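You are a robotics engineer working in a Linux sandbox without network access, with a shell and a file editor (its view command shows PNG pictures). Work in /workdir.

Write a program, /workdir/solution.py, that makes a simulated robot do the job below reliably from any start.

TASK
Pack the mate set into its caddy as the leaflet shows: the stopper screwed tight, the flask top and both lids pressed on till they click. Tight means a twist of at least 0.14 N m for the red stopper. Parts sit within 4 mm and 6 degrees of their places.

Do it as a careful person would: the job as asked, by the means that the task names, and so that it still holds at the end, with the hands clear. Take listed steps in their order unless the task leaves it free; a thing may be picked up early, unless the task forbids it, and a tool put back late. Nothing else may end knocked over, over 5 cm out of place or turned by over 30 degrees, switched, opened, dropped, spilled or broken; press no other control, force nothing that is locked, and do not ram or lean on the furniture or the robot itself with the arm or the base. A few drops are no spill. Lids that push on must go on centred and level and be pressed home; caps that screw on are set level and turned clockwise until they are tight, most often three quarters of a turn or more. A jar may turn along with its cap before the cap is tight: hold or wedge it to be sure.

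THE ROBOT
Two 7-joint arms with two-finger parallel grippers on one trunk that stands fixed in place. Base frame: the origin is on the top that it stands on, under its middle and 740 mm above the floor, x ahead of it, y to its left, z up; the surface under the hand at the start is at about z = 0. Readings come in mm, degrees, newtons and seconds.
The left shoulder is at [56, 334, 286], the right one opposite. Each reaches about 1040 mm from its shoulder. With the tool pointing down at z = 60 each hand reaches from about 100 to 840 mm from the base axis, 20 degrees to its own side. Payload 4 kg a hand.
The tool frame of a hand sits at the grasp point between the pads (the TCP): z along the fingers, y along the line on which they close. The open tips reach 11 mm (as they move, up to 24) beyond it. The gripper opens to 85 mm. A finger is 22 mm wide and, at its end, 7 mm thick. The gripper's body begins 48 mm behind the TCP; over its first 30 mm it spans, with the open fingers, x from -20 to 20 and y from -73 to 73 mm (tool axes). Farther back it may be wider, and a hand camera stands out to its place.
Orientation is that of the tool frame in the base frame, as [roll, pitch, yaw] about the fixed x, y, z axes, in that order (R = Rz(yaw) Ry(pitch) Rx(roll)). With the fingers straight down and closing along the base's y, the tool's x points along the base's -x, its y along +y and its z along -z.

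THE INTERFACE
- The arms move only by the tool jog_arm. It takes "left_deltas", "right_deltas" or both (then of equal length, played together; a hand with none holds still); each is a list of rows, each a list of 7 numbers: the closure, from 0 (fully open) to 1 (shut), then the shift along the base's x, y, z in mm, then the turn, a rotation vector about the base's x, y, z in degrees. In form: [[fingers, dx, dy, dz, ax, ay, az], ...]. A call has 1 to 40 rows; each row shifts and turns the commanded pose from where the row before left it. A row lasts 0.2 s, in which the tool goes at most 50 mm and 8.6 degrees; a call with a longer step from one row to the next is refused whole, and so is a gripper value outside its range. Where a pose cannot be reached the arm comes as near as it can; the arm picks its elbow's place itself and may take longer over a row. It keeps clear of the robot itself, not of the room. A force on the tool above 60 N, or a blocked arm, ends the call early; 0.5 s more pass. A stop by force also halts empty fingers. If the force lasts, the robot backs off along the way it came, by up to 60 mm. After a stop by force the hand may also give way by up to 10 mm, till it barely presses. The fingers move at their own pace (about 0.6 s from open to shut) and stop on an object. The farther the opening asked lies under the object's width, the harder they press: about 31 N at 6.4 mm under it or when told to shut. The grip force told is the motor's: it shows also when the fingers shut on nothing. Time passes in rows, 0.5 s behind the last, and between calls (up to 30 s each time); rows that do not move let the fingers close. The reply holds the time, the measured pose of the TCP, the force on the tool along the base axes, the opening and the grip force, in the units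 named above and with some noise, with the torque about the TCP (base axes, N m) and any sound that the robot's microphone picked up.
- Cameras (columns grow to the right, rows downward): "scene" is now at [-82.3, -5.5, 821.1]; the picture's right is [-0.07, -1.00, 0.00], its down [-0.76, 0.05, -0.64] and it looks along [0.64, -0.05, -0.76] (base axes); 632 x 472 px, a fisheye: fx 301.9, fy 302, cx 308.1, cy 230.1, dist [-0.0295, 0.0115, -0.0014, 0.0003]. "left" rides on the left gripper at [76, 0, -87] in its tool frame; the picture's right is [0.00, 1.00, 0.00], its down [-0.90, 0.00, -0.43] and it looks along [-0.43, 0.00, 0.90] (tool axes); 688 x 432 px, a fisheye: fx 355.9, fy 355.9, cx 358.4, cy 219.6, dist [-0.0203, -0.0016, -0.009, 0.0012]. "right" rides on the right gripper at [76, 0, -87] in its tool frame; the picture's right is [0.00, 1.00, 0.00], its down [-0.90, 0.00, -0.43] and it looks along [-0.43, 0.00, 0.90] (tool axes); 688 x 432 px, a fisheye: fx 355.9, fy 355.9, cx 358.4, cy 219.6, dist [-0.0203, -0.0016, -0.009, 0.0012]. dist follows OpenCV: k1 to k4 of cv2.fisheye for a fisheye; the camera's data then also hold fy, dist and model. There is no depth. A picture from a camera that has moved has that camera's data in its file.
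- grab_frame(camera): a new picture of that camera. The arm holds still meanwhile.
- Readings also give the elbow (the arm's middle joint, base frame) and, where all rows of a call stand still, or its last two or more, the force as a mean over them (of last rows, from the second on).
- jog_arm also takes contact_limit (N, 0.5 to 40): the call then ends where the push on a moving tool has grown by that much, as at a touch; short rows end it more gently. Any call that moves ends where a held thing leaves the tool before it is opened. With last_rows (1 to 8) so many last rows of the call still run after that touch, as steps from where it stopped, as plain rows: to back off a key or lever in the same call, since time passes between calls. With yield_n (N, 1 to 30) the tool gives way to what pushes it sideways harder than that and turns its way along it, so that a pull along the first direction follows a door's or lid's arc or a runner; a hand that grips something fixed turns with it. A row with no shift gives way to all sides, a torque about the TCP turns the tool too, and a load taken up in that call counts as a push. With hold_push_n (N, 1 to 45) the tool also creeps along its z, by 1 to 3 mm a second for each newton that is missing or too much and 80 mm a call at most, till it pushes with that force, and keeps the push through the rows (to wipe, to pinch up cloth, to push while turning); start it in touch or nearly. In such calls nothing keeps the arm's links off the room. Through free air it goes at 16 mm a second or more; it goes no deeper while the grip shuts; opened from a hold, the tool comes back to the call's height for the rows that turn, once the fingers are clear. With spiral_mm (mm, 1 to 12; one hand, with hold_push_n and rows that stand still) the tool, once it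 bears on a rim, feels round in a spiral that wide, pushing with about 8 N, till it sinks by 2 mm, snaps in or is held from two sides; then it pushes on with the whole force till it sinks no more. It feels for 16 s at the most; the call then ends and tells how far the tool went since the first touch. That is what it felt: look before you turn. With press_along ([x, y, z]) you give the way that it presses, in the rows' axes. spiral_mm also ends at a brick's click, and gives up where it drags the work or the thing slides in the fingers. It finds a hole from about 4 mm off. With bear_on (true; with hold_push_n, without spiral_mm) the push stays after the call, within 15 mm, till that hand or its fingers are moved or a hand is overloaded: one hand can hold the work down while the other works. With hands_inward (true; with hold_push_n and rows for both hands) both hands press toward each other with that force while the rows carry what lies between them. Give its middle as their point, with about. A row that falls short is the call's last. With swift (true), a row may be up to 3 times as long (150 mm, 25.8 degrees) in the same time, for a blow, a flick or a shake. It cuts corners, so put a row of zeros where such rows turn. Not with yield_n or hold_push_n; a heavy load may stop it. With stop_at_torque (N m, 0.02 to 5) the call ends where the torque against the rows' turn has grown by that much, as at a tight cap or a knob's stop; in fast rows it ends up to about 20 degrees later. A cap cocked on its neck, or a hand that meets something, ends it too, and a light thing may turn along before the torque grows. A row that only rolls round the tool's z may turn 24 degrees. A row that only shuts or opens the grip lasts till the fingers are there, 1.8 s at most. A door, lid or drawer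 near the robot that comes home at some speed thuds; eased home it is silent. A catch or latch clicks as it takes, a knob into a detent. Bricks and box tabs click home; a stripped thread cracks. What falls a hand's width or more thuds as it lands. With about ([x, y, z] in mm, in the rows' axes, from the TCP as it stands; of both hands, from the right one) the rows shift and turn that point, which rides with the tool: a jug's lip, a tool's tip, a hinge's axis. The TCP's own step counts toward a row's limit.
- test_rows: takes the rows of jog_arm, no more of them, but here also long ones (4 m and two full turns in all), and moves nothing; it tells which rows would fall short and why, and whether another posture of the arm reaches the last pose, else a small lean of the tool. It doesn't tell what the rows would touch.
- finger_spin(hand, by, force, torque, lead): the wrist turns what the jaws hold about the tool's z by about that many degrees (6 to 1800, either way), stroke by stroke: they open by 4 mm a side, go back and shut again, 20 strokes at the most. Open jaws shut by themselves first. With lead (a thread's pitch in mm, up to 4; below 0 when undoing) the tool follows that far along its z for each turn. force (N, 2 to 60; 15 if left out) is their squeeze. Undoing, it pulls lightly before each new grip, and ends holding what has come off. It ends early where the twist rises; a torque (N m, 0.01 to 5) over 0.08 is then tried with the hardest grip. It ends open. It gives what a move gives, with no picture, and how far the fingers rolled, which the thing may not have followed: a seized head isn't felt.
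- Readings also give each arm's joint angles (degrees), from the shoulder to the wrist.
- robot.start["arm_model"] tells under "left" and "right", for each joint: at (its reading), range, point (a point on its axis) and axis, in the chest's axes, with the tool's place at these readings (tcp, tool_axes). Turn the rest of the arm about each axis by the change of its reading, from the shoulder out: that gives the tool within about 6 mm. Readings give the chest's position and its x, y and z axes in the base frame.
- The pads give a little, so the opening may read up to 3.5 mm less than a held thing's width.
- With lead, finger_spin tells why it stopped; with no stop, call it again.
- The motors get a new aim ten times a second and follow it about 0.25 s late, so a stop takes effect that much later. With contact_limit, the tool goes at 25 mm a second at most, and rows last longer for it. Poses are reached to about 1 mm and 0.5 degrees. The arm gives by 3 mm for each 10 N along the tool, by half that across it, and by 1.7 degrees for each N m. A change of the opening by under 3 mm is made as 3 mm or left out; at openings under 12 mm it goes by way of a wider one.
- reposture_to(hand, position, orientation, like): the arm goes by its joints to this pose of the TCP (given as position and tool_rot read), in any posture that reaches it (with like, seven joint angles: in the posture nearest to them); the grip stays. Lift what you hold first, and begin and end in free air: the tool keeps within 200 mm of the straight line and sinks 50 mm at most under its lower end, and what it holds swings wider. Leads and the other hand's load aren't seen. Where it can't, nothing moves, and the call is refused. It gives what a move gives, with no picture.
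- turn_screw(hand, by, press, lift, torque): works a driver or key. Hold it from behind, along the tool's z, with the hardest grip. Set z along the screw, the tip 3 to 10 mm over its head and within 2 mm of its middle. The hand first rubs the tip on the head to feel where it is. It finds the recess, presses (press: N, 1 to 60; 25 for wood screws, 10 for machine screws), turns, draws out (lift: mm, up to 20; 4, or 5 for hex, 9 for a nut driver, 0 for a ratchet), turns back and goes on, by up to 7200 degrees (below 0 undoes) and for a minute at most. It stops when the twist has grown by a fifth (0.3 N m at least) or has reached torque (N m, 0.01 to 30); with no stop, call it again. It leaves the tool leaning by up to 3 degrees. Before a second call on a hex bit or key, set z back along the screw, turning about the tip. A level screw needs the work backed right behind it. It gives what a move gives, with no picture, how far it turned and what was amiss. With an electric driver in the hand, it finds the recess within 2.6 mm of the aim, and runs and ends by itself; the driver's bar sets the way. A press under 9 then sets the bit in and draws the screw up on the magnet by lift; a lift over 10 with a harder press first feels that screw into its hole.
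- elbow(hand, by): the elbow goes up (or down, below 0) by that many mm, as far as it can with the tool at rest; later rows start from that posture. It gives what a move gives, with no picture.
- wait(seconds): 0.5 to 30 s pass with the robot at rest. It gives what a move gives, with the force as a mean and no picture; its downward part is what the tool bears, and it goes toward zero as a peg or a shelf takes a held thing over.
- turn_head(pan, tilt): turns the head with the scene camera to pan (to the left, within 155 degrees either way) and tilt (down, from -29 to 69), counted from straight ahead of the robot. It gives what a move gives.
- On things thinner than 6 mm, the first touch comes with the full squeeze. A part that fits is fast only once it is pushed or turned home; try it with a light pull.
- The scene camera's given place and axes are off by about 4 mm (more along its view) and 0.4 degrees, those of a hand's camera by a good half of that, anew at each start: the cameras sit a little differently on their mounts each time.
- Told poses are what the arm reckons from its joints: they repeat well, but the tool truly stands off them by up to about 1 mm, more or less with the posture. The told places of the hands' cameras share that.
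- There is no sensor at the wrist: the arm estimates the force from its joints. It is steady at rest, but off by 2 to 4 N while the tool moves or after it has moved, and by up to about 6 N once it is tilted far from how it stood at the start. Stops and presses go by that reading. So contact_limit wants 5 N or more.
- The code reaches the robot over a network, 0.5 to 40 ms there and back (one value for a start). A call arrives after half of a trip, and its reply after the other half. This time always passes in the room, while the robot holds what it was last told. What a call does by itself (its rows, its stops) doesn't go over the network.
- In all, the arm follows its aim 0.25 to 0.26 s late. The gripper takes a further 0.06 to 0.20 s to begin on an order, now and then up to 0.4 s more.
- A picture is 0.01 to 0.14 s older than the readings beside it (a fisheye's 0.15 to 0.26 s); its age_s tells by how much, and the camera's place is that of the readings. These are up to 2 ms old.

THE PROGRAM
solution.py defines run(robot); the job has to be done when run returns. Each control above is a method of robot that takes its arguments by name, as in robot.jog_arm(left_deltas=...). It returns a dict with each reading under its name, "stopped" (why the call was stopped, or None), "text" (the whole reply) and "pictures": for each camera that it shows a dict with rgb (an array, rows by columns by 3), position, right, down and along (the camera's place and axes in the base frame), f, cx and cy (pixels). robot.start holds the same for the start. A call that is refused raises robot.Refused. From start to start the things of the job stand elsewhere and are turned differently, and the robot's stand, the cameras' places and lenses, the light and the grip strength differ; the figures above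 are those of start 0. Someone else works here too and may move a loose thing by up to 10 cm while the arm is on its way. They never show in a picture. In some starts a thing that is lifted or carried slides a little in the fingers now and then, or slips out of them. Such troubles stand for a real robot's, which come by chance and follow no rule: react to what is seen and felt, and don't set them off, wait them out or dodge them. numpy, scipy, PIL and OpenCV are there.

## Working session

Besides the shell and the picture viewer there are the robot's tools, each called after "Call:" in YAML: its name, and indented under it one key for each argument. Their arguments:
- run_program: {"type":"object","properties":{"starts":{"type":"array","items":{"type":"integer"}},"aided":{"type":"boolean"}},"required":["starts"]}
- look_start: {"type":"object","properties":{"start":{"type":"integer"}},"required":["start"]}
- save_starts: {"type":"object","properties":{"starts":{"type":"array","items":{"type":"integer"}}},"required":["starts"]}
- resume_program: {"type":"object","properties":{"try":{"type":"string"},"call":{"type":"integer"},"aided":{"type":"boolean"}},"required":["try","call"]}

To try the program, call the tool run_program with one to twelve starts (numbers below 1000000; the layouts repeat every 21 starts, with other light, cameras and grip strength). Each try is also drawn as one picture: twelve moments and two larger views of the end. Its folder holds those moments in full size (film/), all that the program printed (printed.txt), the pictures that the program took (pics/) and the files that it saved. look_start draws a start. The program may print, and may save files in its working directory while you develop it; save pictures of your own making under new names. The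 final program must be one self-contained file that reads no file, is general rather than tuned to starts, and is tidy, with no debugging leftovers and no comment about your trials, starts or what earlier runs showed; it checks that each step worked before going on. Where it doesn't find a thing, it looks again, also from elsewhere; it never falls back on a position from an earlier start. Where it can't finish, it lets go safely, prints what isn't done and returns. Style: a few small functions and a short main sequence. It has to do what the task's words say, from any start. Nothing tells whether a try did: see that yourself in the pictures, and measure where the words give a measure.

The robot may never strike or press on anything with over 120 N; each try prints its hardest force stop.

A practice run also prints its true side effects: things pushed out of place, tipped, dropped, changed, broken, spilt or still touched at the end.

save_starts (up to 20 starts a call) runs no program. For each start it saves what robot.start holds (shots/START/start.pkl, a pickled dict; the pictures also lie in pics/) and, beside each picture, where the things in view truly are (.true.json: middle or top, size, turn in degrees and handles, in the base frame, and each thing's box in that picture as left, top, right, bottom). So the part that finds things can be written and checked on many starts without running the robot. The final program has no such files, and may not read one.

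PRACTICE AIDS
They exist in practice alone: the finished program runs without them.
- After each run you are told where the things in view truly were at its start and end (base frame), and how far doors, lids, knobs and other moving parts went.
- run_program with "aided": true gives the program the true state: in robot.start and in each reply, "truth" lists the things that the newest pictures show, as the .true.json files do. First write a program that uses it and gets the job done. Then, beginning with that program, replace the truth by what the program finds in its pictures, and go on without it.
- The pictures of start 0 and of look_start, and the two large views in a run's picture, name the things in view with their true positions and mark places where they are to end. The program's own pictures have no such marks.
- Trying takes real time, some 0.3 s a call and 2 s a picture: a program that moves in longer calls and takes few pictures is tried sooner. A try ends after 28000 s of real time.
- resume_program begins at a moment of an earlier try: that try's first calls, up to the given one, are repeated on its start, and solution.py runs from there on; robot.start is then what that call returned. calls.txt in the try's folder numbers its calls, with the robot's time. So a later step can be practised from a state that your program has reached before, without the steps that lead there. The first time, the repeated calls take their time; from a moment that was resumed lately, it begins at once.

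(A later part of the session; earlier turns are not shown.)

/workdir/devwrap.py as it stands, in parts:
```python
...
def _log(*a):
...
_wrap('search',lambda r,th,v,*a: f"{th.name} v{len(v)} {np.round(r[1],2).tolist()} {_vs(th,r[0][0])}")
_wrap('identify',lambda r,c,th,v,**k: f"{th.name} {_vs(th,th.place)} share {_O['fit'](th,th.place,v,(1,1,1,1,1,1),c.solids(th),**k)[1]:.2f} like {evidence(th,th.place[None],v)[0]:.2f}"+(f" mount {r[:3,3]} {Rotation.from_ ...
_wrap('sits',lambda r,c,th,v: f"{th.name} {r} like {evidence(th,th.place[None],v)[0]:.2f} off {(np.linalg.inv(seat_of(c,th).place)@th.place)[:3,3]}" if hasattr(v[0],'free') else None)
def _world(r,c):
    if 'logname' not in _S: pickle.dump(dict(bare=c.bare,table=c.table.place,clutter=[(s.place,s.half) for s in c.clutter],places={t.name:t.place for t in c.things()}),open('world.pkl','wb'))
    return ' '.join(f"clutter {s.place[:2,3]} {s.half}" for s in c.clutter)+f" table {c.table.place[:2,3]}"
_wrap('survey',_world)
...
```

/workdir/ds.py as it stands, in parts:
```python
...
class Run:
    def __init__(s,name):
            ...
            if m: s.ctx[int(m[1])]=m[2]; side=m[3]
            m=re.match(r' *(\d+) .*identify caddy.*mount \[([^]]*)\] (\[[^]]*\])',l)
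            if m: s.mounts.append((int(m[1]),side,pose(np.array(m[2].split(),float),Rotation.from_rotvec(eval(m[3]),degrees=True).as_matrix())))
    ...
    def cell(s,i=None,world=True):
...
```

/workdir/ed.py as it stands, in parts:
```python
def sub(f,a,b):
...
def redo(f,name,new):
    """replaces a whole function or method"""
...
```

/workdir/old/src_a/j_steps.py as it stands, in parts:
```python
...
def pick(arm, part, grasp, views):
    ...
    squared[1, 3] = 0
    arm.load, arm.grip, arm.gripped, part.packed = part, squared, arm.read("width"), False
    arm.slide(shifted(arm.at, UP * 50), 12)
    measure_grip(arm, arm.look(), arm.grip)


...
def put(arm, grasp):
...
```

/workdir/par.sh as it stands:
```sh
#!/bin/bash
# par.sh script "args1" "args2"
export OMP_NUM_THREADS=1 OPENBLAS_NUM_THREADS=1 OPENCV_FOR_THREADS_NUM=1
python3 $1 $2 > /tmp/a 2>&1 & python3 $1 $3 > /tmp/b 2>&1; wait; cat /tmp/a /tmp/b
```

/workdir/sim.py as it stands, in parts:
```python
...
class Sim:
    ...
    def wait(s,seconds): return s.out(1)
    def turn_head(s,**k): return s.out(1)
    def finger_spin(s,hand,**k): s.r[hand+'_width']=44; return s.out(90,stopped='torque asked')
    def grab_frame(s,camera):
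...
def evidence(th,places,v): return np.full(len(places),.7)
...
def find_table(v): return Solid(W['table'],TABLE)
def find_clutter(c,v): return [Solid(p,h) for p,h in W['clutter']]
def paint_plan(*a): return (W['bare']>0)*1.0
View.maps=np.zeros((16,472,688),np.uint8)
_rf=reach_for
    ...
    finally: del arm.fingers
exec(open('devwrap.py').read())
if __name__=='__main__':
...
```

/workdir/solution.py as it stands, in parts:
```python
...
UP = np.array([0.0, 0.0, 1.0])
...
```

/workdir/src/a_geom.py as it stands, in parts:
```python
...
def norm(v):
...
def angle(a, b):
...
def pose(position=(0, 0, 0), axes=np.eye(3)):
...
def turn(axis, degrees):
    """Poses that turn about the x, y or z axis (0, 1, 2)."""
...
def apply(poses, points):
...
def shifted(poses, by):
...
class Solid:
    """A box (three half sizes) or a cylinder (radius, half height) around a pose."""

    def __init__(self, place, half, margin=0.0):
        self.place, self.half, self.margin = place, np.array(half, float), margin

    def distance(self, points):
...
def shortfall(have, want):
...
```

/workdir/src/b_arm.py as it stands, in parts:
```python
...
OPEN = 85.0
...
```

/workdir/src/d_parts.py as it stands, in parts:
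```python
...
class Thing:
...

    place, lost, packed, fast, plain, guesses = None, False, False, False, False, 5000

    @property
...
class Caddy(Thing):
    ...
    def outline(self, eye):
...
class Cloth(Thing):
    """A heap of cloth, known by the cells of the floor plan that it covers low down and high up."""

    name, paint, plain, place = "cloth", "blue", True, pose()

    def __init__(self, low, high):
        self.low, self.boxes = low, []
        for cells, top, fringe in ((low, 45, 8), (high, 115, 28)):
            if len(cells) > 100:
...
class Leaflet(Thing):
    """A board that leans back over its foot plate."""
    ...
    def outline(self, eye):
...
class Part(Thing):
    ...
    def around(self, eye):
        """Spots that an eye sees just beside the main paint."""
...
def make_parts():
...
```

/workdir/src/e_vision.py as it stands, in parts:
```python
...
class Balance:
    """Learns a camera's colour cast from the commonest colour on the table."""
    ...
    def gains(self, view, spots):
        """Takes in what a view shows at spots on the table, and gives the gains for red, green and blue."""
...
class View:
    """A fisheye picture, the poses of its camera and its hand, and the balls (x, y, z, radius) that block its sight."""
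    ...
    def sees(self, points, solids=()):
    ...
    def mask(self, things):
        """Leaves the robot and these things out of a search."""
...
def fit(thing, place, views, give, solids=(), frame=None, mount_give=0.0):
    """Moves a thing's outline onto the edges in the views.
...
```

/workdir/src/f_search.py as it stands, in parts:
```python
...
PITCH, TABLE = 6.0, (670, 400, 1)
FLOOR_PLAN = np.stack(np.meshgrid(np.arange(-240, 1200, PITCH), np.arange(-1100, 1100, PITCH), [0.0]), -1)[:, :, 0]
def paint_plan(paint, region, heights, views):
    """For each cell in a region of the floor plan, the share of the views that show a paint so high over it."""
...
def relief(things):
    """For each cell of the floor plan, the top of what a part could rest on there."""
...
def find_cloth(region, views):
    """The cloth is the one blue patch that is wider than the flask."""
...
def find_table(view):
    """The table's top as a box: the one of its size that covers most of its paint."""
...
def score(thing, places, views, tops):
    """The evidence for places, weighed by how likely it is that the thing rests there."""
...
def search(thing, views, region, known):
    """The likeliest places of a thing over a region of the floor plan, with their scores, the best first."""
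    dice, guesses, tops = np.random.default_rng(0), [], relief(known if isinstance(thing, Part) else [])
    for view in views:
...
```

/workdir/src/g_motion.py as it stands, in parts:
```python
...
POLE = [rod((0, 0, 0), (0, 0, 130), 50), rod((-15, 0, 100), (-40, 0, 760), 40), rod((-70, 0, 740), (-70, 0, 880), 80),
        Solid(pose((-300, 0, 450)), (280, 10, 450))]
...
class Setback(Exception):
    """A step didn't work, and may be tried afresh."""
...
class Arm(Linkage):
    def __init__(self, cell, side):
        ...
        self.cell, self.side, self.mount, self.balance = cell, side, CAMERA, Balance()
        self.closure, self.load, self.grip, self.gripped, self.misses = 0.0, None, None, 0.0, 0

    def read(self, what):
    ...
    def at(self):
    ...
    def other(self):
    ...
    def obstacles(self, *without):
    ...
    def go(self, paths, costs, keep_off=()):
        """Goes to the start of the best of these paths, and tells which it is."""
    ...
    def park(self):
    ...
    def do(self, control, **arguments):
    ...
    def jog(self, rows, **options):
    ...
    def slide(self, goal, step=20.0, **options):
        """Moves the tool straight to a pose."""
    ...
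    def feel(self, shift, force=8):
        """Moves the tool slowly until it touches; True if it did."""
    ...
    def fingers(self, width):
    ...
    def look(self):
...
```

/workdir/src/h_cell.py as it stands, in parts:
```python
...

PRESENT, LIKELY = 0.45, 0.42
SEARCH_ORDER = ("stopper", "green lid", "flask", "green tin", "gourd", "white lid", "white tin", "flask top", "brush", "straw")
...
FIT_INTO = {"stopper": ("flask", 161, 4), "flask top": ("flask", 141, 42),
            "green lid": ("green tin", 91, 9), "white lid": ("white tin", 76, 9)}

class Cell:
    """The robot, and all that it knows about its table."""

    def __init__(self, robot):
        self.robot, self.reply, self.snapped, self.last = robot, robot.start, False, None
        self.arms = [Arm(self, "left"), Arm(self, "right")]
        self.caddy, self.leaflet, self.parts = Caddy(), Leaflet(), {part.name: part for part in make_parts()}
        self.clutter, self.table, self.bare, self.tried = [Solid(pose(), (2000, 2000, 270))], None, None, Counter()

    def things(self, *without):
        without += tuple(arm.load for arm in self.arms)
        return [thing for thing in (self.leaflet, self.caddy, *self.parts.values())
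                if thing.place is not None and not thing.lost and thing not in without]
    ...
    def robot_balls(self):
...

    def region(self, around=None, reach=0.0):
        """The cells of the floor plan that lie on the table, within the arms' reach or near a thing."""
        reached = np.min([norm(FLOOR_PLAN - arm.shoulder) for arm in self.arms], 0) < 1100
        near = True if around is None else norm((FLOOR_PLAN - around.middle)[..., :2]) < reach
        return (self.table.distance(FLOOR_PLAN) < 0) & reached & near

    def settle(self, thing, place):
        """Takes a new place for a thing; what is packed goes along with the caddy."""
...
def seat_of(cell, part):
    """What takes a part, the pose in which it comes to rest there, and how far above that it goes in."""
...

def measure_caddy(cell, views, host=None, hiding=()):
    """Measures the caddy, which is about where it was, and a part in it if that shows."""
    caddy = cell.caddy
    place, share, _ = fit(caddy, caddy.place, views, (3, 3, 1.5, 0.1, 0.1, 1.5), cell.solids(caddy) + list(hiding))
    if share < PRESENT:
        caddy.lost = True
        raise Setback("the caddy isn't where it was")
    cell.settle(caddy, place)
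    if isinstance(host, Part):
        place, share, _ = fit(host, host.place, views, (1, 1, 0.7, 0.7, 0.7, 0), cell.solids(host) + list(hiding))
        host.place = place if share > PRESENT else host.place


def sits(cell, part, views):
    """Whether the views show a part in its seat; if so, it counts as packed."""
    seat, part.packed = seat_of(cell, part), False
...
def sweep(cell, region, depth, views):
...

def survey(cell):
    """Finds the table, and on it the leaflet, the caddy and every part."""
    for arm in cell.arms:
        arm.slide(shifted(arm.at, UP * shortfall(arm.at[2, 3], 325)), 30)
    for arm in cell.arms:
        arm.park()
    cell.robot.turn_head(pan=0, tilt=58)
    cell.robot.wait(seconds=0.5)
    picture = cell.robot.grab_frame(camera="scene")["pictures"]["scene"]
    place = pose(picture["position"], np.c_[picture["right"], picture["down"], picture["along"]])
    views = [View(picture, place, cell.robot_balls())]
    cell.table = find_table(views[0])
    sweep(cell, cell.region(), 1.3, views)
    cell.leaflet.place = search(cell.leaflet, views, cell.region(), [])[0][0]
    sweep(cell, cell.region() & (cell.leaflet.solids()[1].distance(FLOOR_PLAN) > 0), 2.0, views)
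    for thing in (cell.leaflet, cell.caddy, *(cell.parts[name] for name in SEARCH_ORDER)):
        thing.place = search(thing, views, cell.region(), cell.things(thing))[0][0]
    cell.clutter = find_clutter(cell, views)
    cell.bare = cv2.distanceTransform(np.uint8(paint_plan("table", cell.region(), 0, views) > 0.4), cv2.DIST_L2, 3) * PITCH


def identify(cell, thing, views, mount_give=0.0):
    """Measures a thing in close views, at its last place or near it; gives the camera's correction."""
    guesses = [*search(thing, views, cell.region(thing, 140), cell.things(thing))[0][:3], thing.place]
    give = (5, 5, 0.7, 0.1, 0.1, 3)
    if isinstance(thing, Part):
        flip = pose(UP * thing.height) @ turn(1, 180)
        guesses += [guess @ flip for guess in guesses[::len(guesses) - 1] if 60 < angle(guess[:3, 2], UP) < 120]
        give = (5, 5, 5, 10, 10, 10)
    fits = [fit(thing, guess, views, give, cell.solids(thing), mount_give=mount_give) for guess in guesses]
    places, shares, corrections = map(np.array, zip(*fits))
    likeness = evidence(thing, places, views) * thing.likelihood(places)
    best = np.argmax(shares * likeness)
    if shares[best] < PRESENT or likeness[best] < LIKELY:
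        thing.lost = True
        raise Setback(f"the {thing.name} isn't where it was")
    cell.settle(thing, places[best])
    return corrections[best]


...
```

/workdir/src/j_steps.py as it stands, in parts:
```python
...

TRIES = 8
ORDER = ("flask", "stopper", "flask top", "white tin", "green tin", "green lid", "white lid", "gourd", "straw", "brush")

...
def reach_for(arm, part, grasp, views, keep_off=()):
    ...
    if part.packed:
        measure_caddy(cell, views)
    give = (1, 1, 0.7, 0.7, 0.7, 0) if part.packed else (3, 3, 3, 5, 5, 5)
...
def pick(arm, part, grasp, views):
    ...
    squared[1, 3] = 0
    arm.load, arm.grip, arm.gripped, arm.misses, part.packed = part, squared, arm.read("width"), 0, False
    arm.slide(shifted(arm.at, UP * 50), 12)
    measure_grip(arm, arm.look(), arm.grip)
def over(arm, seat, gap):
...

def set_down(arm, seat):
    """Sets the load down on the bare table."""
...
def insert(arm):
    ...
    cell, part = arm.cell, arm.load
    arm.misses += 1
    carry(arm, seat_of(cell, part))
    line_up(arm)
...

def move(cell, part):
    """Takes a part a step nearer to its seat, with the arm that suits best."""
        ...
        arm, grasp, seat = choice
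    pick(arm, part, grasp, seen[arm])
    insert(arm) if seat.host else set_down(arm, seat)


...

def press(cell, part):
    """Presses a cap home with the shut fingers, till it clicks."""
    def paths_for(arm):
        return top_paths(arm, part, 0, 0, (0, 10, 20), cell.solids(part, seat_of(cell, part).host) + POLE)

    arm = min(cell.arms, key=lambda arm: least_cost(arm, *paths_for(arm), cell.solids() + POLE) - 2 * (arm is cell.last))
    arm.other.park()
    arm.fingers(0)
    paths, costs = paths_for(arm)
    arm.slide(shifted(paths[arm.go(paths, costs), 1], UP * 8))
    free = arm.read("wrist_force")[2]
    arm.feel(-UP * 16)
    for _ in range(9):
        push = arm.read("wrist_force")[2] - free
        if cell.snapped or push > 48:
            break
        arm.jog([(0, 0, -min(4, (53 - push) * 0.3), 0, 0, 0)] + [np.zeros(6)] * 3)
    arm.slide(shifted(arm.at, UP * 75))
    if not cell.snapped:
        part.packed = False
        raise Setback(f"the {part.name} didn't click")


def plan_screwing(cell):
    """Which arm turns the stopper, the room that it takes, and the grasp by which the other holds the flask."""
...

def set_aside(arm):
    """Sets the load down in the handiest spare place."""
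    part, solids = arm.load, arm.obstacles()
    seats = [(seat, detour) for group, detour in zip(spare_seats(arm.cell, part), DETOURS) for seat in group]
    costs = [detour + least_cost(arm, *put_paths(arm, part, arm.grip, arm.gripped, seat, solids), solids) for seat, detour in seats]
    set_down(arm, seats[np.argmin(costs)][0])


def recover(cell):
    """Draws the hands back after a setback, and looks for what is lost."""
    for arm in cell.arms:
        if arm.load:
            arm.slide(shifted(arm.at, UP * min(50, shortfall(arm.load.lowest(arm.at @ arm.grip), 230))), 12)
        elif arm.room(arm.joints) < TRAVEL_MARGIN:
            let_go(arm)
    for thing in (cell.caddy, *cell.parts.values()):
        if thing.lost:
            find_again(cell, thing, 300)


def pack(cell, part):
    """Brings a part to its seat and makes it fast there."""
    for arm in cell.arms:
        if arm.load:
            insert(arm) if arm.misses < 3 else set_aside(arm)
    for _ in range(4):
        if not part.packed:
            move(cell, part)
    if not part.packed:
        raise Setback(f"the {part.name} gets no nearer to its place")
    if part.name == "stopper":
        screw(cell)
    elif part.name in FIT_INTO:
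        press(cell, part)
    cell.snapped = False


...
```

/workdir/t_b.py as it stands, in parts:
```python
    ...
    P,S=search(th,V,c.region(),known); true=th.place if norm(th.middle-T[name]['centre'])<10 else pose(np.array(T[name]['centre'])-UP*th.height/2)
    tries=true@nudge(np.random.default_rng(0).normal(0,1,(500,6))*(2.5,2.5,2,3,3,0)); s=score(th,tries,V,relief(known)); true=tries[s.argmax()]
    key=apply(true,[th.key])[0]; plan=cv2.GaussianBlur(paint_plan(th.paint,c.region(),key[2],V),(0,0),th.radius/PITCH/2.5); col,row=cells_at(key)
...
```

```bash
cd /workdir; python3 - <<'E'
exec(open('/workdir/ed.py').read())
# ---- things
sub('d','''    place, lost, packed, fast, plain, guesses = None, False, False, False, False, 5000
''','''    place, lost, missed, packed, plain, guesses = None, False, (), False, False, 5000
''')
sub('d','''    name, paint, plain, place = "cloth", "blue", True, pose()

    def __init__(self, low, high):
        self.low, self.boxes = low, []
''','''    name, paint, plain = "cloth", "blue", True

    def __init__(self, low=(), high=()):
        self.low, self.boxes, self.place = low, [], pose() if len(low) > 100 else None
''')
# ---- cell
sub('h','PRESENT, LIKELY = 0.45, 0.42','PRESENT, LIKELY = 0.45, 0.33')
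redo('h','__init__','''
    def __init__(self, robot):
        self.robot, self.reply, self.last = robot, robot.start, None
        self.arms = [Arm(self, "left"), Arm(self, "right")]
        self.caddy, self.leaflet, self.cloth = Caddy(), Leaflet(), Cloth()
        self.parts = {part.name: part for part in make_parts()}
        self.clutter, self.table, self.bare = [Solid(pose(), (2000, 2000, 270))], None, None
        self.tried, self.snapped, self.screwed = Counter(), False, 0.0
''')
sub('h','(self.leaflet, self.caddy, *self.parts.values())','(self.cloth, self.leaflet, self.caddy, *self.parts.values())')
sub('h','''    def region(self, around=None, reach=0.0):
        """The cells of the floor plan that lie on the table, within the arms' reach or near a thing."""
        reached = np.min([norm(FLOOR_PLAN - arm.shoulder) for arm in self.arms], 0) < 1100
        near = True if around is None else norm((FLOOR_PLAN - around.middle)[..., :2]) < reach
        return (self.table.distance(FLOOR_PLAN) < 0) & reached & near
''','''    def region(self, around=UP, reach=np.inf):
        """The cells of the floor plan that lie on the table, within the arms' reach and so near to a point."""
        reached = np.min([norm(FLOOR_PLAN - arm.shoulder) for arm in self.arms], 0) < 1100
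        return (self.table.distance(FLOOR_PLAN) < 0) & reached & (norm((FLOOR_PLAN - around)[..., :2]) < reach)
''')
redo('h','measure_caddy','''
def measure_caddy(cell, views, host=None, hiding=()):
    """Measures the caddy, which is about where it was, and a part in it, as far as they show."""
    caddy, solids = cell.caddy, cell.solids(cell.caddy) + list(hiding)
    showing = [view for view in views if view.sees(apply(caddy.place, caddy.outline(None)[0]), solids).mean() > 0.12]
    if showing:
        place, share, _ = fit(caddy, caddy.place, showing, (3, 3, 1.5, 0.1, 0.1, 1.5), solids)
        if share < PRESENT:
            raise Missing(caddy)
        cell.settle(caddy, place)
    if isinstance(host, Part):
        give = (1, 1, 0.7, 0.7, 0.7, 0) if showing else (2.5, 2.5, 1, 0.5, 0.5, 0)
        place, share, _ = fit(host, host.place, views, give, cell.solids(host) + list(hiding))
        host.place = place if share > PRESENT else host.place
''')
sub('h','''class Cell:''','''class Missing(Setback):
    """A thing isn't where it was thought to be, and has to be looked for."""

    def __init__(self, thing):
        super().__init__(f"the {thing.name} isn't where it was")
        thing.lost, thing.missed = True, (*thing.missed, thing.middle)


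class Cell:''')
redo('h','find_clutter','''
def find_stand(cell):
    """A box round the block in which the straw and the brush stand."""
    straw, brush = (cell.parts[name].place[:3, 3] * (1, 1, 0) for name in ("straw", "brush"))
    heading = np.degrees(np.arctan2(*(straw - brush)[1::-1]))
    return [Solid(pose((straw + brush) / 2) @ turn(2, heading), (52, 14, 38))] if norm(straw - brush) < 80 else []


def look_from_head(cell):
    cell.robot.turn_head(pan=0, tilt=58)
    cell.robot.wait(seconds=0.5)
    picture = cell.robot.grab_frame(camera="scene")["pictures"]["scene"]
    axes = np.c_[picture["right"], picture["down"], picture["along"]]
    view = View(picture, pose(picture["position"], axes), cell.robot_balls())
    view.gains = Balance().gains(view, FLOOR_PLAN[norm(FLOOR_PLAN - (330, 0, 0)) < 330][::9])
    return view
''')
redo('h','survey','''
def survey(cell):
    """Finds the table, and on it the cloth, the leaflet, the caddy and every part."""
    for arm in cell.arms:
        arm.slide(shifted(arm.at, UP * shortfall(arm.at[2, 3], 325)), 30)
    for arm in cell.arms:
        arm.park()
    views = [look_from_head(cell)]
    cell.table = find_table(views[0])
    sweep(cell, cell.region(), 1.3, views)
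    cell.leaflet.place = search(cell.leaflet, views, cell.region(), [])[0][0]
    sweep(cell, cell.region() & (cell.leaflet.solids()[1].distance(FLOOR_PLAN) > 0), 2.0, views)
    cell.cloth = find_cloth(cell.table.distance(FLOOR_PLAN) < 0, views)
    for thing in (cell.leaflet, cell.caddy, *(cell.parts[name] for name in SEARCH_ORDER)):
        thing.place = search(thing, views, cell.region(), cell.things(thing))[0][0]
    for view in views:
        view.mask(cell.things())
    bare = paint_plan("table", cell.region(), 0, views) > 0.4
    cell.clutter, cell.bare = find_stand(cell), cv2.distanceTransform(np.uint8(bare), cv2.DIST_L2, 3) * PITCH
''')
redo('h','identify','''
def identify(cell, thing, views, mount_give=0.0):
    """Measures a thing in close views, at its last place or near it; gives the camera's correction."""
    others, give = cell.things(thing), (5, 5, 0.7, 0.1, 0.1, 3)
    guesses = [*search(thing, views, cell.region(thing.middle, 140), others)[0][:3], thing.place]
    if isinstance(thing, Part):
        flip = pose(UP * thing.height) @ turn(1, 180)
        guesses += [guess @ flip for guess in (guesses[0], thing.place) if 60 < angle(guess[:3, 2], UP) < 120]
        give = (5, 5, 5, 10, 10, 10)
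    fits = [fit(thing, guess, views, give, cell.solids(thing), mount_give=mount_give) for guess in guesses]
    places, shares, corrections = map(np.array, zip(*fits))
    likeness = score(thing, places, views, relief(others))
    best = np.argmax(shares * likeness)
    if shares[best] < PRESENT or likeness[best] < LIKELY:
        raise Missing(thing)
    cell.settle(thing, places[best])
    return corrections[best]
''')
redo('h','find_again','''
def find_again(cell, thing):
    """Looks for a lost thing near its last place and then all over, with doubts about places where it wasn't."""
    views = []
    for region in (cell.region(thing.middle, 260), cell.region()):
        places, scores = search(thing, sweep(cell, region, 2.0, views), region, cell.things(thing))
        middles = apply(places, [UP * thing.height / 2])
        scores *= 0.75 ** (norm(middles - np.reshape(thing.missed, (-1, 3))) < 35).sum(1)
        if scores.max() > FOUND:
            break
    cell.settle(thing, places[scores.argmax()])
''')
sub('h','PRESENT, LIKELY = 0.45, 0.33','PRESENT, LIKELY, FOUND = 0.45, 0.33, 0.45')
sub('f','''relief(known if isinstance(thing, Part) else [])''','''relief(known)''')
E
sed -n '/^def relief/,/^def find_cloth/p;/^def search/,$p' src/f_search.py | head -50
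```

```text
def relief(things):
    """For each cell of the floor plan, the top of what a part could rest on there."""
    tops = np.full(FLOOR_PLAN.shape[:2], BOARD)
    hulls = [thing.hull() for thing in things if thing.plain or thing.packed]
    for hull in sorted(hulls, key=lambda hull: hull[:, 2].max()):
        cv2.fillConvexPoly(tops, cv2.convexHull(cells_at(hull)), hull[:, 2].max())
    return tops


def find_cloth(region, views):
def search(thing, views, region, known):
    """The likeliest places of a thing over a region of the floor plan, with their scores, the best first."""
    dice, guesses, tops = np.random.default_rng(0), [], relief(known)
    for view in views:
        view.mask(known)
    for stances in thing.stances():
        keys, stride = apply(stances, [thing.key])[:, 0], 1 + int(thing.radius / 40)
        plan = paint_plan(thing.paint, region, keys[0, 2] + tops - BOARD, views)
        plan = cv2.GaussianBlur(plan, (0, 0), thing.radius / PITCH / 2.5)[::stride, ::stride].ravel()
        cells = (FLOOR_PLAN + np.multiply.outer(tops - BOARD, UP))[::stride, ::stride].reshape(-1, 3)
        best = np.argsort(-plan)[:min(thing.guesses // len(stances), 1500, 1 + (plan > 0.35 * plan.max()).sum())]
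        guesses.append(shifted(stances, cells[best, None] - keys * (1, 1, 0)).reshape(-1, 4, 4))
    places = np.concatenate(guesses)
    places, scores = distinct(thing, places, score(thing, places, views, tops), 24, max(10, thing.radius / 2))
    stir = np.array([3, 3, 2.5, *[min(6, 400 / thing.height)] * 3] if isinstance(thing, Part) else [8, 8, 0, 0, 0, 3])
    for size in (1.5, 1.5, 1, 1, 0.7, 0.7, 0.5, 0.3):
        pivots = pose(apply(places, [thing.key]))
        tries = pivots @ nudge(dice.normal(0, size, (len(places), 14, 6)) * stir) @ np.linalg.inv(pivots) @ places[:, None]
        tries[:, 0] = places
        scores = score(thing, tries.reshape(-1, 4, 4), views, tops).reshape(len(places), -1)
        places, scores = tries[np.arange(len(places)), scores.argmax(1)], scores.max(1)
    return distinct(thing, places, scores, 4, max(25, thing.radius))
```

```bash
cd /workdir; python3 - <<'E'
exec(open('/workdir/ed.py').read())
sub('f','''np.random.default_rng(0), [], relief(known)''','''np.random.default_rng(0), [], relief(known if isinstance(thing, Part) else [])''')
sub('g','self.closure, self.load, self.grip, self.gripped, self.misses = 0.0, None, None, 0.0, 0','self.closure, self.load, self.grip, self.gripped, self.chances = 0.0, None, None, 0.0, 0')
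sub('j','''    arm.load, arm.grip, arm.gripped, arm.misses, part.packed = part, squared, arm.read("width"), 0, False
''','''    arm.load, arm.grip, arm.gripped, part.packed = part, squared, arm.read("width"), False
    arm.cell.snapped, arm.cell.screwed = False, 0.0
''')
redo('j','set_down','''
def set_aside(arm):
    """Sets the load down in the handiest spare place on the bare table."""
    part, solids = arm.load, arm.obstacles()
    options = [(detour + least_cost(arm, *put_paths(arm, part, arm.grip, arm.gripped, seat, solids), solids), seat)
               for seats, detour in zip(spare_seats(arm.cell, part), DETOURS) for seat in seats]
    if not options:
        raise Setback(f"there is no room to set the {part.name} down")
    seat = min(options, key=lambda option: option[0])[1]
    carry(arm, seat)
    measure_grip(arm, arm.look(), arm.grip)
    arm.slide(over(arm, seat, 20), 15)
    arm.feel(-UP * 35, 6)
    let_go(arm)
''')
s=open('src/j_steps.py').read()
i=s.rindex('def set_aside(arm):'); j=s.index('def recover(cell):'); open('src/j_steps.py','w').write(s[:i]+s[j:])
sub('j','    arm.misses += 1\n','    arm.chances -= 1\n')
sub('j','''    pick(arm, part, grasp, seen[arm])
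    insert(arm) if seat.host else set_down(arm, seat)
''','''    arm.chances = 3 if seat.host else 0
    pick(arm, part, grasp, seen[arm])
    put(arm)
''')
sub('j','''def move(cell, part):''','''def put(arm):
    """Puts the load into its seat while there is a chance of that, else aside."""
    if arm.chances:
        insert(arm)
    else:
        set_aside(arm)


def move(cell, part):''')
redo('j','press','''
def press(cell, part):
    """Presses a cap home with the shut fingers, till it clicks."""
    def paths_for(arm):
        return top_paths(arm, part, 0, 0, (0, 10, 20), cell.solids(part, seat_of(cell, part).host) + POLE)

    arm = min(cell.arms, key=lambda arm: least_cost(arm, *paths_for(arm), cell.solids() + POLE) - 2 * (arm is cell.last))
    arm.other.park()
    arm.fingers(0)
    paths, costs = paths_for(arm)
    arm.slide(shifted(paths[arm.go(paths, costs), 1], UP * 8))
    free, push = arm.read("wrist_force")[2], 0.0
    arm.feel(-UP * 16)
    for _ in range(14):
        if cell.snapped or push > PRESS:
            break
        arm.jog([(0, 0, -min(4, (PRESS + 5 - push) * 0.4), 0, 0, 0)] + [np.zeros(6)] * 3)
        push = arm.read("wrist_force")[2] - free
    arm.slide(shifted(arm.at, UP * 75))
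    cell.tried["press", part] += push > PRESS
    if not cell.snapped and cell.tried["press", part] < 3:
        part.packed = False
        raise Setback(f"the {part.name} didn't click")
''')
sub('j','TRIES = 8\n','TRIES, PRESS = 8, 49.0\n')
redo('j','screw','''
def tighten(arm):
    """Turns the stopper till it is tight; backs it out again if it jams too soon."""
    cell = arm.cell
    arm.fingers(0)
    for _ in range(4):
        reply = arm.do("finger_spin", hand=arm.side, by=1300, force=25, torque=0.3, lead=4)
        cell.screwed += abs(reply["fingers rolled"])
        if "torque asked" in str(reply["stopped"]):
            if cell.screwed > 500:
                return True
            arm.do("finger_spin", hand=arm.side, by=-cell.screwed - 30, force=40, lead=-4)
            cell.screwed = 0.0
            break
    return False


def screw(cell):
    """Holds the flask with one hand and screws the stopper tight with the other."""
    flask, stopper = cell.parts["flask"], cell.parts["stopper"]
    choice = plan_screwing(cell)
    if not choice:
        raise Setback("the flask can't be held while the stopper is turned")
    turner, busy, grasp = choice
    cell.tried[turner.other, grasp.kind] += 1
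    turner.park()
    reach_for(turner.other, flask, grasp, [], busy)
    turner.fingers(60)
    paths, costs = top_paths(turner, stopper, 35, 13, (0,), turner.obstacles(stopper))
    tool, before = paths[turner.go(paths, costs), 1], stopper.middle
    stopper.place, share, _ = fit(stopper, stopper.place, [turner.look()], (3, 3, 0.7, 1, 1, 0), cell.solids(stopper))
    if share < PRESENT:
        stopper.packed = False
        raise Setback("the stopper isn't on the flask")
    turner.slide(shifted(tool, stopper.middle - before), 10, contact_limit=12)
    stopper.packed = tighten(turner)
    let_go(turner)
    turner.park()
    let_go(turner.other)
    if not stopper.packed:
        raise Setback("the stopper didn't get tight")
    stopper.place = flask.place @ pose(UP * 152)
''')
sub('j','''            find_again(cell, thing, 300)''','''            find_again(cell, thing)''')
redo('j','pack','''
def pack(cell, part):
    """Brings a part to its seat and makes it fast there."""
    for arm in cell.arms:
        if arm.load:
            put(arm)
    for _ in range(4):
        if not part.packed:
            move(cell, part)
    if not part.packed:
        raise Setback(f"the {part.name} gets no nearer to its place")
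    if part.name == "stopper":
        screw(cell)
    elif part.name in FIT_INTO:
        press(cell, part)
''')
redo('j','run','''
def retire(arm):
    """Lets go of any load where it can't fall, and takes the hand out of the way."""
    if arm.load and not persist(arm.cell, set_aside, arm) and arm.load:
        arm.feel(-UP * 150)
        arm.feel(-UP * 150)
        let_go(arm)
    arm.park()


def run(robot):
    cell, order = Cell(robot), list(ORDER)
    ready = persist(cell, survey, cell) and all(persist(cell, calibrate, arm) for arm in cell.arms)
    while ready and order and persist(cell, pack, cell, cell.parts[order[0]]):
        order.pop(0)
    for arm in cell.arms:
        with suppress(Setback, robot.Refused):
            retire(arm)
    print("Not done: " + ", ".join(order) if order else "The mate set is packed.")
''')
E
sed -n '/^def reach_for/,/^def pick/p' src/j_steps.py | grep -n "isn't"; sed -n '/^def inspect/,/^def calib/p' src/h_cell.py
```

```text
13:        raise Setback(f"the {part.name} isn't where it was")
def inspect(arm, part):
    """Measures a part from two sides, and gives the views."""
    for _ in range(2):
        target, views = part.middle, look_round(arm, part, 2)
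        if sits(arm.cell, part, views):
            break
        identify(arm.cell, part, views)
        if norm(part.middle - target) < 45:
            break
    return views


def calibrate(arm):
```

```bash
cd /workdir; python3 - <<'E'
exec(open('/workdir/ed.py').read())
redo('h','sits','''
def in_seat(cell, part):
    offset = np.linalg.inv(seat_of(cell, part).place) @ part.place
    return angle(offset[:3, 2], UP) < 6 and norm(offset[:2, 3]) < 4 and offset[2, 3] < 4


def sits(cell, part, views):
    """Whether the views show a part in its seat; if so, it counts as packed."""
    part.packed = False
    if norm((part.place - seat_of(cell, part).place)[:2, 3]) > 25:
        return False
    measure_caddy(cell, views)
    place, share, _ = fit(part, seat_of(cell, part).place, views, (1.5, 1.5, 2, 3, 3, 0), cell.solids(part))
    for view in views:
        view.mask([])
    if share > PRESENT and evidence(part, place[None], views)[0] > LIKELY:
        part.place = place
        part.packed = in_seat(cell, part)
    return part.packed
''')
sub('h','''        identify(arm.cell, part, views)
        if norm(part.middle - target) < 45:''','''        identify(arm.cell, part, views)
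        part.packed = in_seat(arm.cell, part)
        if norm(part.middle - target) < 45:''')
sub('h','''    views = []
    for region in (cell''','''    views = []
    for arm in cell.arms:
        if not arm.load:
            arm.fingers(OPEN)
    for region in (cell''')
sub('devwrap.py',"clutter=[(s.place,s.half) for s in c.clutter],","clutter=[(s.place,s.half) for s in c.clutter+c.cloth.solids()],cloth=c.cloth.low,")
sub('devwrap.py',"for s in c.clutter)+","for s in c.clutter+c.cloth.solids())+")
sub('devwrap.py',"like {evidence(th,th.place[None],v)[0]:.2f}\"+(f\" mount","like {score(th,th.place[None],v,relief(c.things(th)))[0]:.2f}\"+(f\" mount")
sub('devwrap.py',"TRIES=4","TRIES=5")
sub('sim.py',"def find_clutter(c,v):","def find_cloth(*a): return Cloth()\ndef find_stand(c):")
sub('sim.py',"np.zeros((16,472,688)","np.zeros((17,472,688)")
sub('sim.py',"stopped='torque asked')","stopped='torque asked',**{'fingers rolled':890})")
sub('sim.py',"View.maps=","Balance.gains=lambda *a:np.ones(3)\nView.maps=")
sub('sim.py',"exec(open('devwrap.py').read())","""_fl=Arm.flaws; _ro=Arm.route; CH=[]
def flaws(*a): CH[-1]+=1; return _fl(*a)
def route(*a):
    CH.append(0); t=time.process_time(); r=_ro(*a)
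    if r is None or CH[-1]>30: _log('ROUTE',r is not None,CH[-1],f'{time.process_time()-t:.1f}s',a[0].joints,a[1])
    return r
Arm.flaws,Arm.route=flaws,route
exec(open('devwrap.py').read())""")
E
time ./par.sh sim.py "0 2" "3 7"; grep -h -E "ROUTE|SETBACK" runs/sim{0,2,3,7}/log.txt | cut -c1-200
```

```text
== 0
[np.zeros(6)], **options)
           ~~~~~~~~^^^^^^^^^^^^^^^^^^^^^^^^^^^^^^^^^^^^^^^^^^^^^^^^^^^^
  File "/workdir/src/g_motion.py", line 185, in jog
    return self.do("jog_arm", **{f"{self.side}_deltas": rows}, **options)
           ~~~~~~~^^^^^^^^^^^^^^^^^^^^^^^^^^^^^^^^^^^^^^^^^^^^^^^^^^^^^^^
  File "/workdir/src/g_motion.py", line 175, in do
    reply = self.cell.reply = getattr(self.cell.robot, control)(**arguments)
                              ~~~~~~~~~~~~~~~~~~~~~~~~~~~~~~~~~^^^^^^^^^^^^^
  File "<string>", line 23, in call
  File "/workdir/sim.py", line 20, in jog_arm
    q2=s.L[h].solve(t,q[2],np.sign(q[5]))
TypeError: Linkage.solve() takes 3 positional arguments but 4 were given

clock 0 real 0 cpu 1 calls 1 pics 0 MB 90
== 2
[np.zeros(6)], **options)
           ~~~~~~~~^^^^^^^^^^^^^^^^^^^^^^^^^^^^^^^^^^^^^^^^^^^^^^^^^^^^
  File "/workdir/src/g_motion.py", line 185, in jog
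    return self.do("jog_arm", **{f"{self.side}_deltas": rows}, **options)
           ~~~~~~~^^^^^^^^^^^^^^^^^^^^^^^^^^^^^^^^^^^^^^^^^^^^^^^^^^^^^^^
  File "/workdir/src/g_motion.py", line 175, in do
    reply = self.cell.reply = getattr(self.cell.robot, control)(**arguments)
                              ~~~~~~~~~~~~~~~~~~~~~~~~~~~~~~~~~^^^^^^^^^^^^^
  File "<string>", line 23, in call
  File "/workdir/sim.py", line 20, in jog_arm
    q2=s.L[h].solve(t,q[2],np.sign(q[5]))
TypeError: Linkage.solve() takes 3 positional arguments but 4 were given

clock 0 real 0 cpu 1 calls 1 pics 0 MB 93
== 3
[np.zeros(6)], **options)
           ~~~~~~~~^^^^^^^^^^^^^^^^^^^^^^^^^^^^^^^^^^^^^^^^^^^^^^^^^^^^
  File "/workdir/src/g_motion.py", line 185, in jog
    return self.do("jog_arm", **{f"{self.side}_deltas": rows}, **options)
           ~~~~~~~^^^^^^^^^^^^^^^^^^^^^^^^^^^^^^^^^^^^^^^^^^^^^^^^^^^^^^^
  File "/workdir/src/g_motion.py", line 175, in do
    reply = self.cell.reply = getattr(self.cell.robot, control)(**arguments)
                              ~~~~~~~~~~~~~~~~~~~~~~~~~~~~~~~~~^^^^^^^^^^^^^
  File "<string>", line 23, in call
  File "/workdir/sim.py", line 20, in jog_arm
    q2=s.L[h].solve(t,q[2],np.sign(q[5]))
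TypeError: Linkage.solve() takes 3 positional arguments but 4 were given

clock 0 real 0 cpu 1 calls 1 pics 0 MB 90
== 7
[np.zeros(6)], **options)
           ~~~~~~~~^^^^^^^^^^^^^^^^^^^^^^^^^^^^^^^^^^^^^^^^^^^^^^^^^^^^
  File "/workdir/src/g_motion.py", line 185, in jog
    return self.do("jog_arm", **{f"{self.side}_deltas": rows}, **options)
           ~~~~~~~^^^^^^^^^^^^^^^^^^^^^^^^^^^^^^^^^^^^^^^^^^^^^^^^^^^^^^^
  File "/workdir/src/g_motion.py", line 175, in do
    reply = self.cell.reply = getattr(self.cell.robot, control)(**arguments)
                              ~~~~~~~~~~~~~~~~~~~~~~~~~~~~~~~~~^^^^^^^^^^^^^
  File "<string>", line 23, in call
  File "/workdir/sim.py", line 20, in jog_arm
    q2=s.L[h].solve(t,q[2],np.sign(q[5]))
TypeError: Linkage.solve() takes 3 positional arguments but 4 were given

clock 0 real 0 cpu 1 calls 1 pics 0 MB 94
real	0m1.161s
user	0m1.981s
sys	0m0.133s
```

```bash
cd /workdir; sed -i 's/solve(t,q\[2\],np.sign(q\[5\]))/solve(t,q[2])/' sim.py; time ./par.sh sim.py "0 2" "3 7"; grep -h -E "ROUTE|SETBACK" runs/sim{0,2,3,7}/log.txt | cut -c1-200
```

```text
== 0
all last):
  File "<string>", line 77, in _run
  File "/workdir/src/j_steps.py", line 303, in run
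    ready = persist(cell, survey, cell) and all(persist(cell, calibrate, arm) for arm in cell.arms)
            ~~~~~~~^^^^^^^^^^^^^^^^^^^^
  File "/workdir/src/j_steps.py", line 283, in persist
    step(*arguments)
    ~~~~^^^^^^^^^^^^
  File "<string>", line 44, in wrapped
  File "/workdir/src/h_cell.py", line 164, in survey
    view.mask(cell.things())
    ~~~~~~~~~^^^^^^^^^^^^^^^
  File "/workdir/src/e_vision.py", line 98, in mask
    self.free[(cover > 0) & painted] = 0
              ~~~~~~~~~~~~^~~~~~~~~
ValueError: operands could not be broadcast together with shapes (472,632) (472,688) 

clock 74 real 2 cpu 2 calls 41 pics 10 MB 144
== 2
all last):
  File "<string>", line 77, in _run
  File "/workdir/src/j_steps.py", line 303, in run
    ready = persist(cell, survey, cell) and all(persist(cell, calibrate, arm) for arm in cell.arms)
            ~~~~~~~^^^^^^^^^^^^^^^^^^^^
  File "/workdir/src/j_steps.py", line 283, in persist
    step(*arguments)
    ~~~~^^^^^^^^^^^^
  File "<string>", line 44, in wrapped
  File "/workdir/src/h_cell.py", line 164, in survey
    view.mask(cell.things())
    ~~~~~~~~~^^^^^^^^^^^^^^^
  File "/workdir/src/e_vision.py", line 98, in mask
    self.free[(cover > 0) & painted] = 0
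              ~~~~~~~~~~~~^~~~~~~~~
ValueError: operands could not be broadcast together with shapes (472,632) (472,688) 

clock 85 real 1 cpu 3 calls 39 pics 8 MB 144
== 3
all last):
  File "<string>", line 77, in _run
  File "/workdir/src/j_steps.py", line 303, in run
    ready = persist(cell, survey, cell) and all(persist(cell, calibrate, arm) for arm in cell.arms)
            ~~~~~~~^^^^^^^^^^^^^^^^^^^^
  File "/workdir/src/j_steps.py", line 283, in persist
    step(*arguments)
    ~~~~^^^^^^^^^^^^
  File "<string>", line 44, in wrapped
  File "/workdir/src/h_cell.py", line 164, in survey
    view.mask(cell.things())
    ~~~~~~~~~^^^^^^^^^^^^^^^
  File "/workdir/src/e_vision.py", line 98, in mask
    self.free[(cover > 0) & painted] = 0
              ~~~~~~~~~~~~^~~~~~~~~
ValueError: operands could not be broadcast together with shapes (472,632) (472,688) 

clock 83 real 2 cpu 2 calls 44 pics 10 MB 144
== 7
all last):
  File "<string>", line 77, in _run
  File "/workdir/src/j_steps.py", line 303, in run
    ready = persist(cell, survey, cell) and all(persist(cell, calibrate, arm) for arm in cell.arms)
            ~~~~~~~^^^^^^^^^^^^^^^^^^^^
  File "/workdir/src/j_steps.py", line 283, in persist
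    step(*arguments)
    ~~~~^^^^^^^^^^^^
  File "<string>", line 44, in wrapped
  File "/workdir/src/h_cell.py", line 164, in survey
    view.mask(cell.things())
    ~~~~~~~~~^^^^^^^^^^^^^^^
  File "/workdir/src/e_vision.py", line 98, in mask
    self.free[(cover > 0) & painted] = 0
              ~~~~~~~~~~~~^~~~~~~~~
ValueError: operands could not be broadcast together with shapes (472,632) (472,688) 

clock 101 real 2 cpu 3 calls 48 pics 10 MB 148
  26   56.9 ROUTE True 37 0.2s [ 132.3   -8.6    0.   115.1    0.9   93.4 -117.4] [ 6.4 33.9  0.  66.5  5.2 44.9 -8.9]
  36   72.3 ROUTE True 52 0.2s [108.4 -17.    0.  114.2  -1.4  80.1 -93.2] [  71.1  -13.2    0.   118.6  -19.5   66.8 -109.6]
real	0m3.596s
user	0m6.758s
sys	0m0.192s
```

```bash
cd /workdir; sed -i 's/^View.maps=.*/View.maps=property(lambda v:np.zeros((17,*v.rgb.shape[:2]),np.uint8))/' sim.py; time ./par.sh sim.py "0 2" "3 7"; grep -h -E "ROUTE|SETBACK" runs/sim{0,2,3,7}/log.txt | cut -c1-200
```

```text
== 0
The mate set is packed.
clock 893 real 62 cpu 62 calls 499 pics 93 MB 144
== 2
Setback: the left arm finds no way
The mate set is packed.
clock 884 real 74 cpu 135 calls 487 pics 91 MB 144
== 3
The mate set is packed.
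clock 847 real 43 cpu 43 calls 465 pics 88 MB 144
== 7
Setback: the right arm finds no way
The mate set is packed.
clock 809 real 44 cpu 86 calls 460 pics 88 MB 149
  96  184.1 ROUTE True 32 0.3s [ 72.9  23.7   0.  100.4   0.   55.9  17.1] [19.9 26.3  0.  88.3  0.  65.4 19.4]
 149  265.7 ROUTE True 45 0.2s [  14.5   55.5    0.   116.4 -113.4   84.7   -7.5] [ 76.3  57.4   0.  119.1 123.6  73.    3. ]
 174  404.4 ROUTE False 214 1.2s [ 76.3  57.4   0.  119.1 123.6  73.    3. ] [-60.  -5.   0. 100.   0.  75.   3.]
 193  434.3 ROUTE False 204 1.1s [ 76.3  57.4   0.  119.1 123.6  73.    3. ] [-60.  -5.   0. 100.   0.  75.   3.]
 193  434.3 ROUTE True 74 0.6s [ 35.4  46.2 -25.   81.9  21.4  56.6 144.6] [ 19.9  23.5   0.   80.7   0.   75.8 139.4]
 207  450.6 ROUTE False 214 1.2s [ 76.3  57.4   0.  119.1 123.6  73.    3. ] [-60.  -5.   0. 100.   0.  75.   3.]
 212  457.5 ROUTE False 214 1.3s [ 76.3  57.4   0.  119.1 123.6  73.    3. ] [-60.  -5.   0. 100.   0.  75.   3.]
 233  490.3 ROUTE False 214 1.3s [ 76.3  57.4   0.  119.1 123.6  73.    3. ] [-60.  -5.   0. 100.   0.  75.   3.]
 246  517.7 ROUTE True 96 0.6s [ 76.3  57.4   0.  119.1 123.6  73.    3. ] [35.4 67.4  0.  23.3 -0.5 86.4  9.6]
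 282  576.2 ROUTE True 42 0.2s [-60.   -5.    0.  100.    0.   75.  128.2] [ -0.1  53.8   0.   44.8  -0.   78.4 120.1]
 319  637.3 ROUTE True 38 0.2s [34.6 37.6  0.  80.6 13.1 64.6 73.8] [-0.7 61.3  0.  46.5 -0.3 52.2 60.8]
 338  667.4 ROUTE True 113 1.0s [  -6.5   65.3    0.    39.6  -17.7   55.9 -136. ] [40.4 34.2  0.  64.8 24.  88.6 71.7]
 362  705.8 ROUTE True 42 0.2s [25.6 32.7  0.  75.8  0.  71.5 64.4] [16.1 51.8  0.  64.4  3.  62.3 57.6]
 450  824.4 ROUTE True 44 0.4s [  -4.7   44.2    0.    61.7    0.    74.1 -100.3] [ 32.2  29.7   0.   69.8   0.   80.5 -97.9]
 483  868.4 ROUTE True 70 0.6s [-7.9 51.8  0.  46.4  0.  81.9 22.9] [35.9 37.5  0.  59.9  0.  82.7 18.5]
  26   56.9 ROUTE True 37 0.2s [ 132.3   -8.6    0.   115.1    0.9   93.4 -117.4] [ 6.4 33.9  0.  66.5  5.2 44.9 -8.9]
  77  163.2 ROUTE True 51 0.3s [ 51.9  58.    0.   54.7  55.7  46.9 -84.4] [ 22.4  62.4   0.   55.7 -58.9  33.1 -99.4]
  87  179.5 ROUTE True 58 0.5s [  25.2   70.3    0.    36.8  -45.5   37.7 -117.1] [ 40.1  65.8   0.   40.1 -51.9  75.8 -81. ]
 137  251.5 ROUTE True 56 0.3s [-60.   -5.    0.  100.   -0.   75.  -74.3] [81.3 53.5  0.  86.3 84.2 46.4 51.7]
 157  378.1 ROUTE False 228 1.4s [81.3 53.5  0.  86.3 84.2 46.4 51.7] [-60.   -5.    0.  100.    0.   75.   51.7]
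 178  414.1 ROUTE False 228 1.4s [81.3 53.5  0.  86.3 84.2 46.4 51.7] [-60.   -5.    0.  100.    0.   75.   51.7]
 192  431.5 ROUTE False 229 1.4s [81.3 53.5  0.  86.3 84.2 46.4 51.7] [-60.   -5.    0.  100.    0.   75.   51.7]
 198  441.2 ROUTE False 228 1.4s [81.3 53.5  0.  86.3 84.2 46.4 51.7] [-60.   -5.    0.  100.    0.   75.   51.7]
 199  442.3 ROUTE False 197 1.3s [-17.7  13.  -25.   93.3   5.6  74.9 141.8] [147.2  24.2   0.  138.5  23.8  50.2 132. ]
 199  442.3 ROUTE False 197 1.2s [-17.7  13.  -25.   93.3   5.6  74.9 141.8] [150.3  18.9   0.  131.7  18.8  62.1 136. ]
 199  442.3 ROUTE False 203 1.3s [-17.7  13.  -25.   93.3   5.6  74.9 141.8] [147.2  24.3   0.  138.5  23.8  50.2  72. ]
 199  442.3 ROUTE True 43 0.3s [-17.7  13.  -25.   93.3   5.6  74.9 141.8] [150.3  18.9   0.  131.7  18.8  62.   76. ]
 220  484.0 ROUTE False 228 1.4s [81.3 53.5  0.  86.3 84.2 46.4 51.7] [-60.   -5.    0.  100.    0.   75.   51.7]
 220  484.0 ROUTE False 213 3.0s [ 142.4   37.8    0.   136.7   26.9   49.6 -159.2] [-28.8  51.6 -25.   79.5 -28.2  73.3 -56.9]
 220  484.0 ROUTE False 221 2.9s [ 142.4   37.8    0.   136.7   26.9   49.6 -159.2] [-23.2  57.9 -25.   64.5 -21.   88.  -54.6]
 220  484.0 ROUTE False 212 2.8s [ 142.4   37.8    0.   136.7   26.9   49.6 -159.2] [-17.8  42.4   0.   94.5 -52.8  69.5 -45.4]
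 220  484.0 SETBACK the left arm finds no way
 227  500.9 ROUTE True 146 1.6s [ 142.4   28.2    0.   135.3   23.6   59.6 -153.4] [ 41.   37.4   0.  106.1  63.1  59.2  43.8]
 296  603.5 ROUTE True 34 0.3s [ 31.6  35.3   0.  119.1   9.1  62.1   6.5] [33.6 20.2  0.  94.5 38.  75.2 68.4]
 334  658.9 ROUTE True 78 0.7s [ 19.5  23.6   0.  125.2   7.6  42.3  19.4] [14.6 39.6  0.  68.6  5.2 82.6 24.6]
 374  718.5 ROUTE True 48 0.5s [  38.    48.5    0.   103.   107.5   34.7 -132.8] [-17.   56.2   0.   78.3 -58.   64.5 -52.2]
  92  169.8 ROUTE True 62 0.5s [-10.8  40.5   0.   70.3   0.   69.2  55.8] [21.6 45.5  0.  53.3  0.  81.1 55.1]
 141  234.0 ROUTE True 70 0.4s [ -60.    -5.     0.   100.     0.    75.  -121.1] [67.4 73.2  0.  46.3 63.9 85.2 59.5]
 164  367.7 ROUTE False 230 1.3s [67.4 73.2  0.  46.3 63.9 85.2 59.5] [-60.   -5.    0.  100.    0.   75.   59.5]
 182  397.2 ROUTE False 230 1.2s [67.4 73.2  0.  46.3 63.9 85.2 59.5] [-60.   -5.    0.  100.    0.   75.   59.5]
 182  397.2 ROUTE True 36 0.3s [-17.9  46.6   0.   77.6  12.5  41.1 146.2] [ 27.2  25.9   0.   81.3  13.5  50.8 148. ]
 196  413.9 ROUTE False 224 1.2s [67.4 73.2  0.  46.3 63.9 85.2 59.5] [-60.   -5.    0.  100.    0.   75.   59.5]
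 204  430.6 ROUTE False 231 1.3s [67.4 73.2  0.  46.3 63.9 85.2 59.5] [ 5.4 33.2  0.  93.8 -0.3 56.  54.8]
 204  430.6 ROUTE True 200 1.1s [67.4 73.2  0.  46.3 63.9 85.2 59.5] [ 7.3 32.7  0.  94.7  2.2 54.9 36.4]
 227  474.4 ROUTE True 197 1.9s [-21.7  49.4   0.   90.8 -39.6  68.8 141.5] [59.6 52.3  0.  71.8 66.8 37.1 84.2]
 243  496.3 ROUTE True 220 1.3s [63.9 51.3  0.  82.5 77.7 37.3 67.2] [-60.   -5.    0.  100.    0.   75.   67.2]
 321  632.6 ROUTE True 62 0.3s [ 44.4  50.8   0.   44.9   5.4  64.9 104.2] [-60.   -5.    0.  100.    0.   75.  104.2]
 324  641.5 ROUTE True 48 0.3s [-60.   -5.    0.  100.    0.   75.  -95.6] [ 38.2  49.4   0.   68.1  -2.   64.9 -97.3]
 344  674.3 ROUTE True 183 1.5s [39.4 47.7  0.  72.7  0.  59.6 65.6] [ 9.3 37.1  0.  71.9  0.  71.  67.5]
 450  824.6 ROUTE True 128 1.1s [ 50.1  45.9   0.   58.3   0.   75.8 -50.1] [  8.7  26.4   0.   78.9   0.   74.7 -51.9]
  36   72.3 ROUTE True 52 0.2s [108.4 -17.    0.  114.2  -1.4  80.1 -93.2] [  71.1  -13.2    0.   118.6  -19.5   66.8 -109.6]
 196  441.5 ROUTE True 34 0.3s [  7.6  56.5   0.   55.5   8.5  58.8 -41.5] [ 38.2  35.4   0.   62.2   6.9  72.5 -34.7]
 286  571.5 ROUTE True 66 0.4s [ 15.1  32.9   0.   98.7 -34.5  42.6 -90.5] [ 71.   46.    0.   80.4 -21.5  62.1   0.6]
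 304  598.1 ROUTE False 244 2.0s [ 77.5  41.1   0.   88.  -15.4  51.4  97.2] [ 23.5  33.5   0.   61.6 -12.   84.3  87.6]
 304  598.1 ROUTE False 246 2.1s [ 77.5  41.1   0.   88.  -15.4  51.4  97.2] [ 23.7  36.4   0.   56.6 -11.8  89.5 101.7]
 304  598.1 ROUTE False 245 2.0s [ 77.5  41.1   0.   88.  -15.4  51.4  97.2] [ 23.9  30.9   0.   66.1 -11.5  79.3  72.9]
 304  598.1 ROUTE False 240 2.1s [ 77.5  41.1   0.   88.  -15.4  51.4  97.2] [ 24.8  28.5   0.   70.  -10.2  74.7  57.3]
 304  598.1 ROUTE False 245 2.1s [ 77.5  41.1   0.   88.  -15.4  51.4  97.2] [26.2 26.7  0.  73.1 -7.9 71.  40.8]
 304  598.1 ROUTE False 259 2.2s [ 77.5  41.1   0.   88.  -15.4  51.4  97.2] [28.  25.4  0.  75.1 -4.8 68.4 23.3]
 304  598.1 SETBACK the right arm finds no way
 325  626.1 ROUTE True 42 0.2s [30.6 36.6  0.  68.7  0.  74.6 59.4] [62.2 50.2  0.  66.4 -2.9 64.9 59.1]
real	2m16.312s
user	3m41.144s
sys	0m0.249s
```

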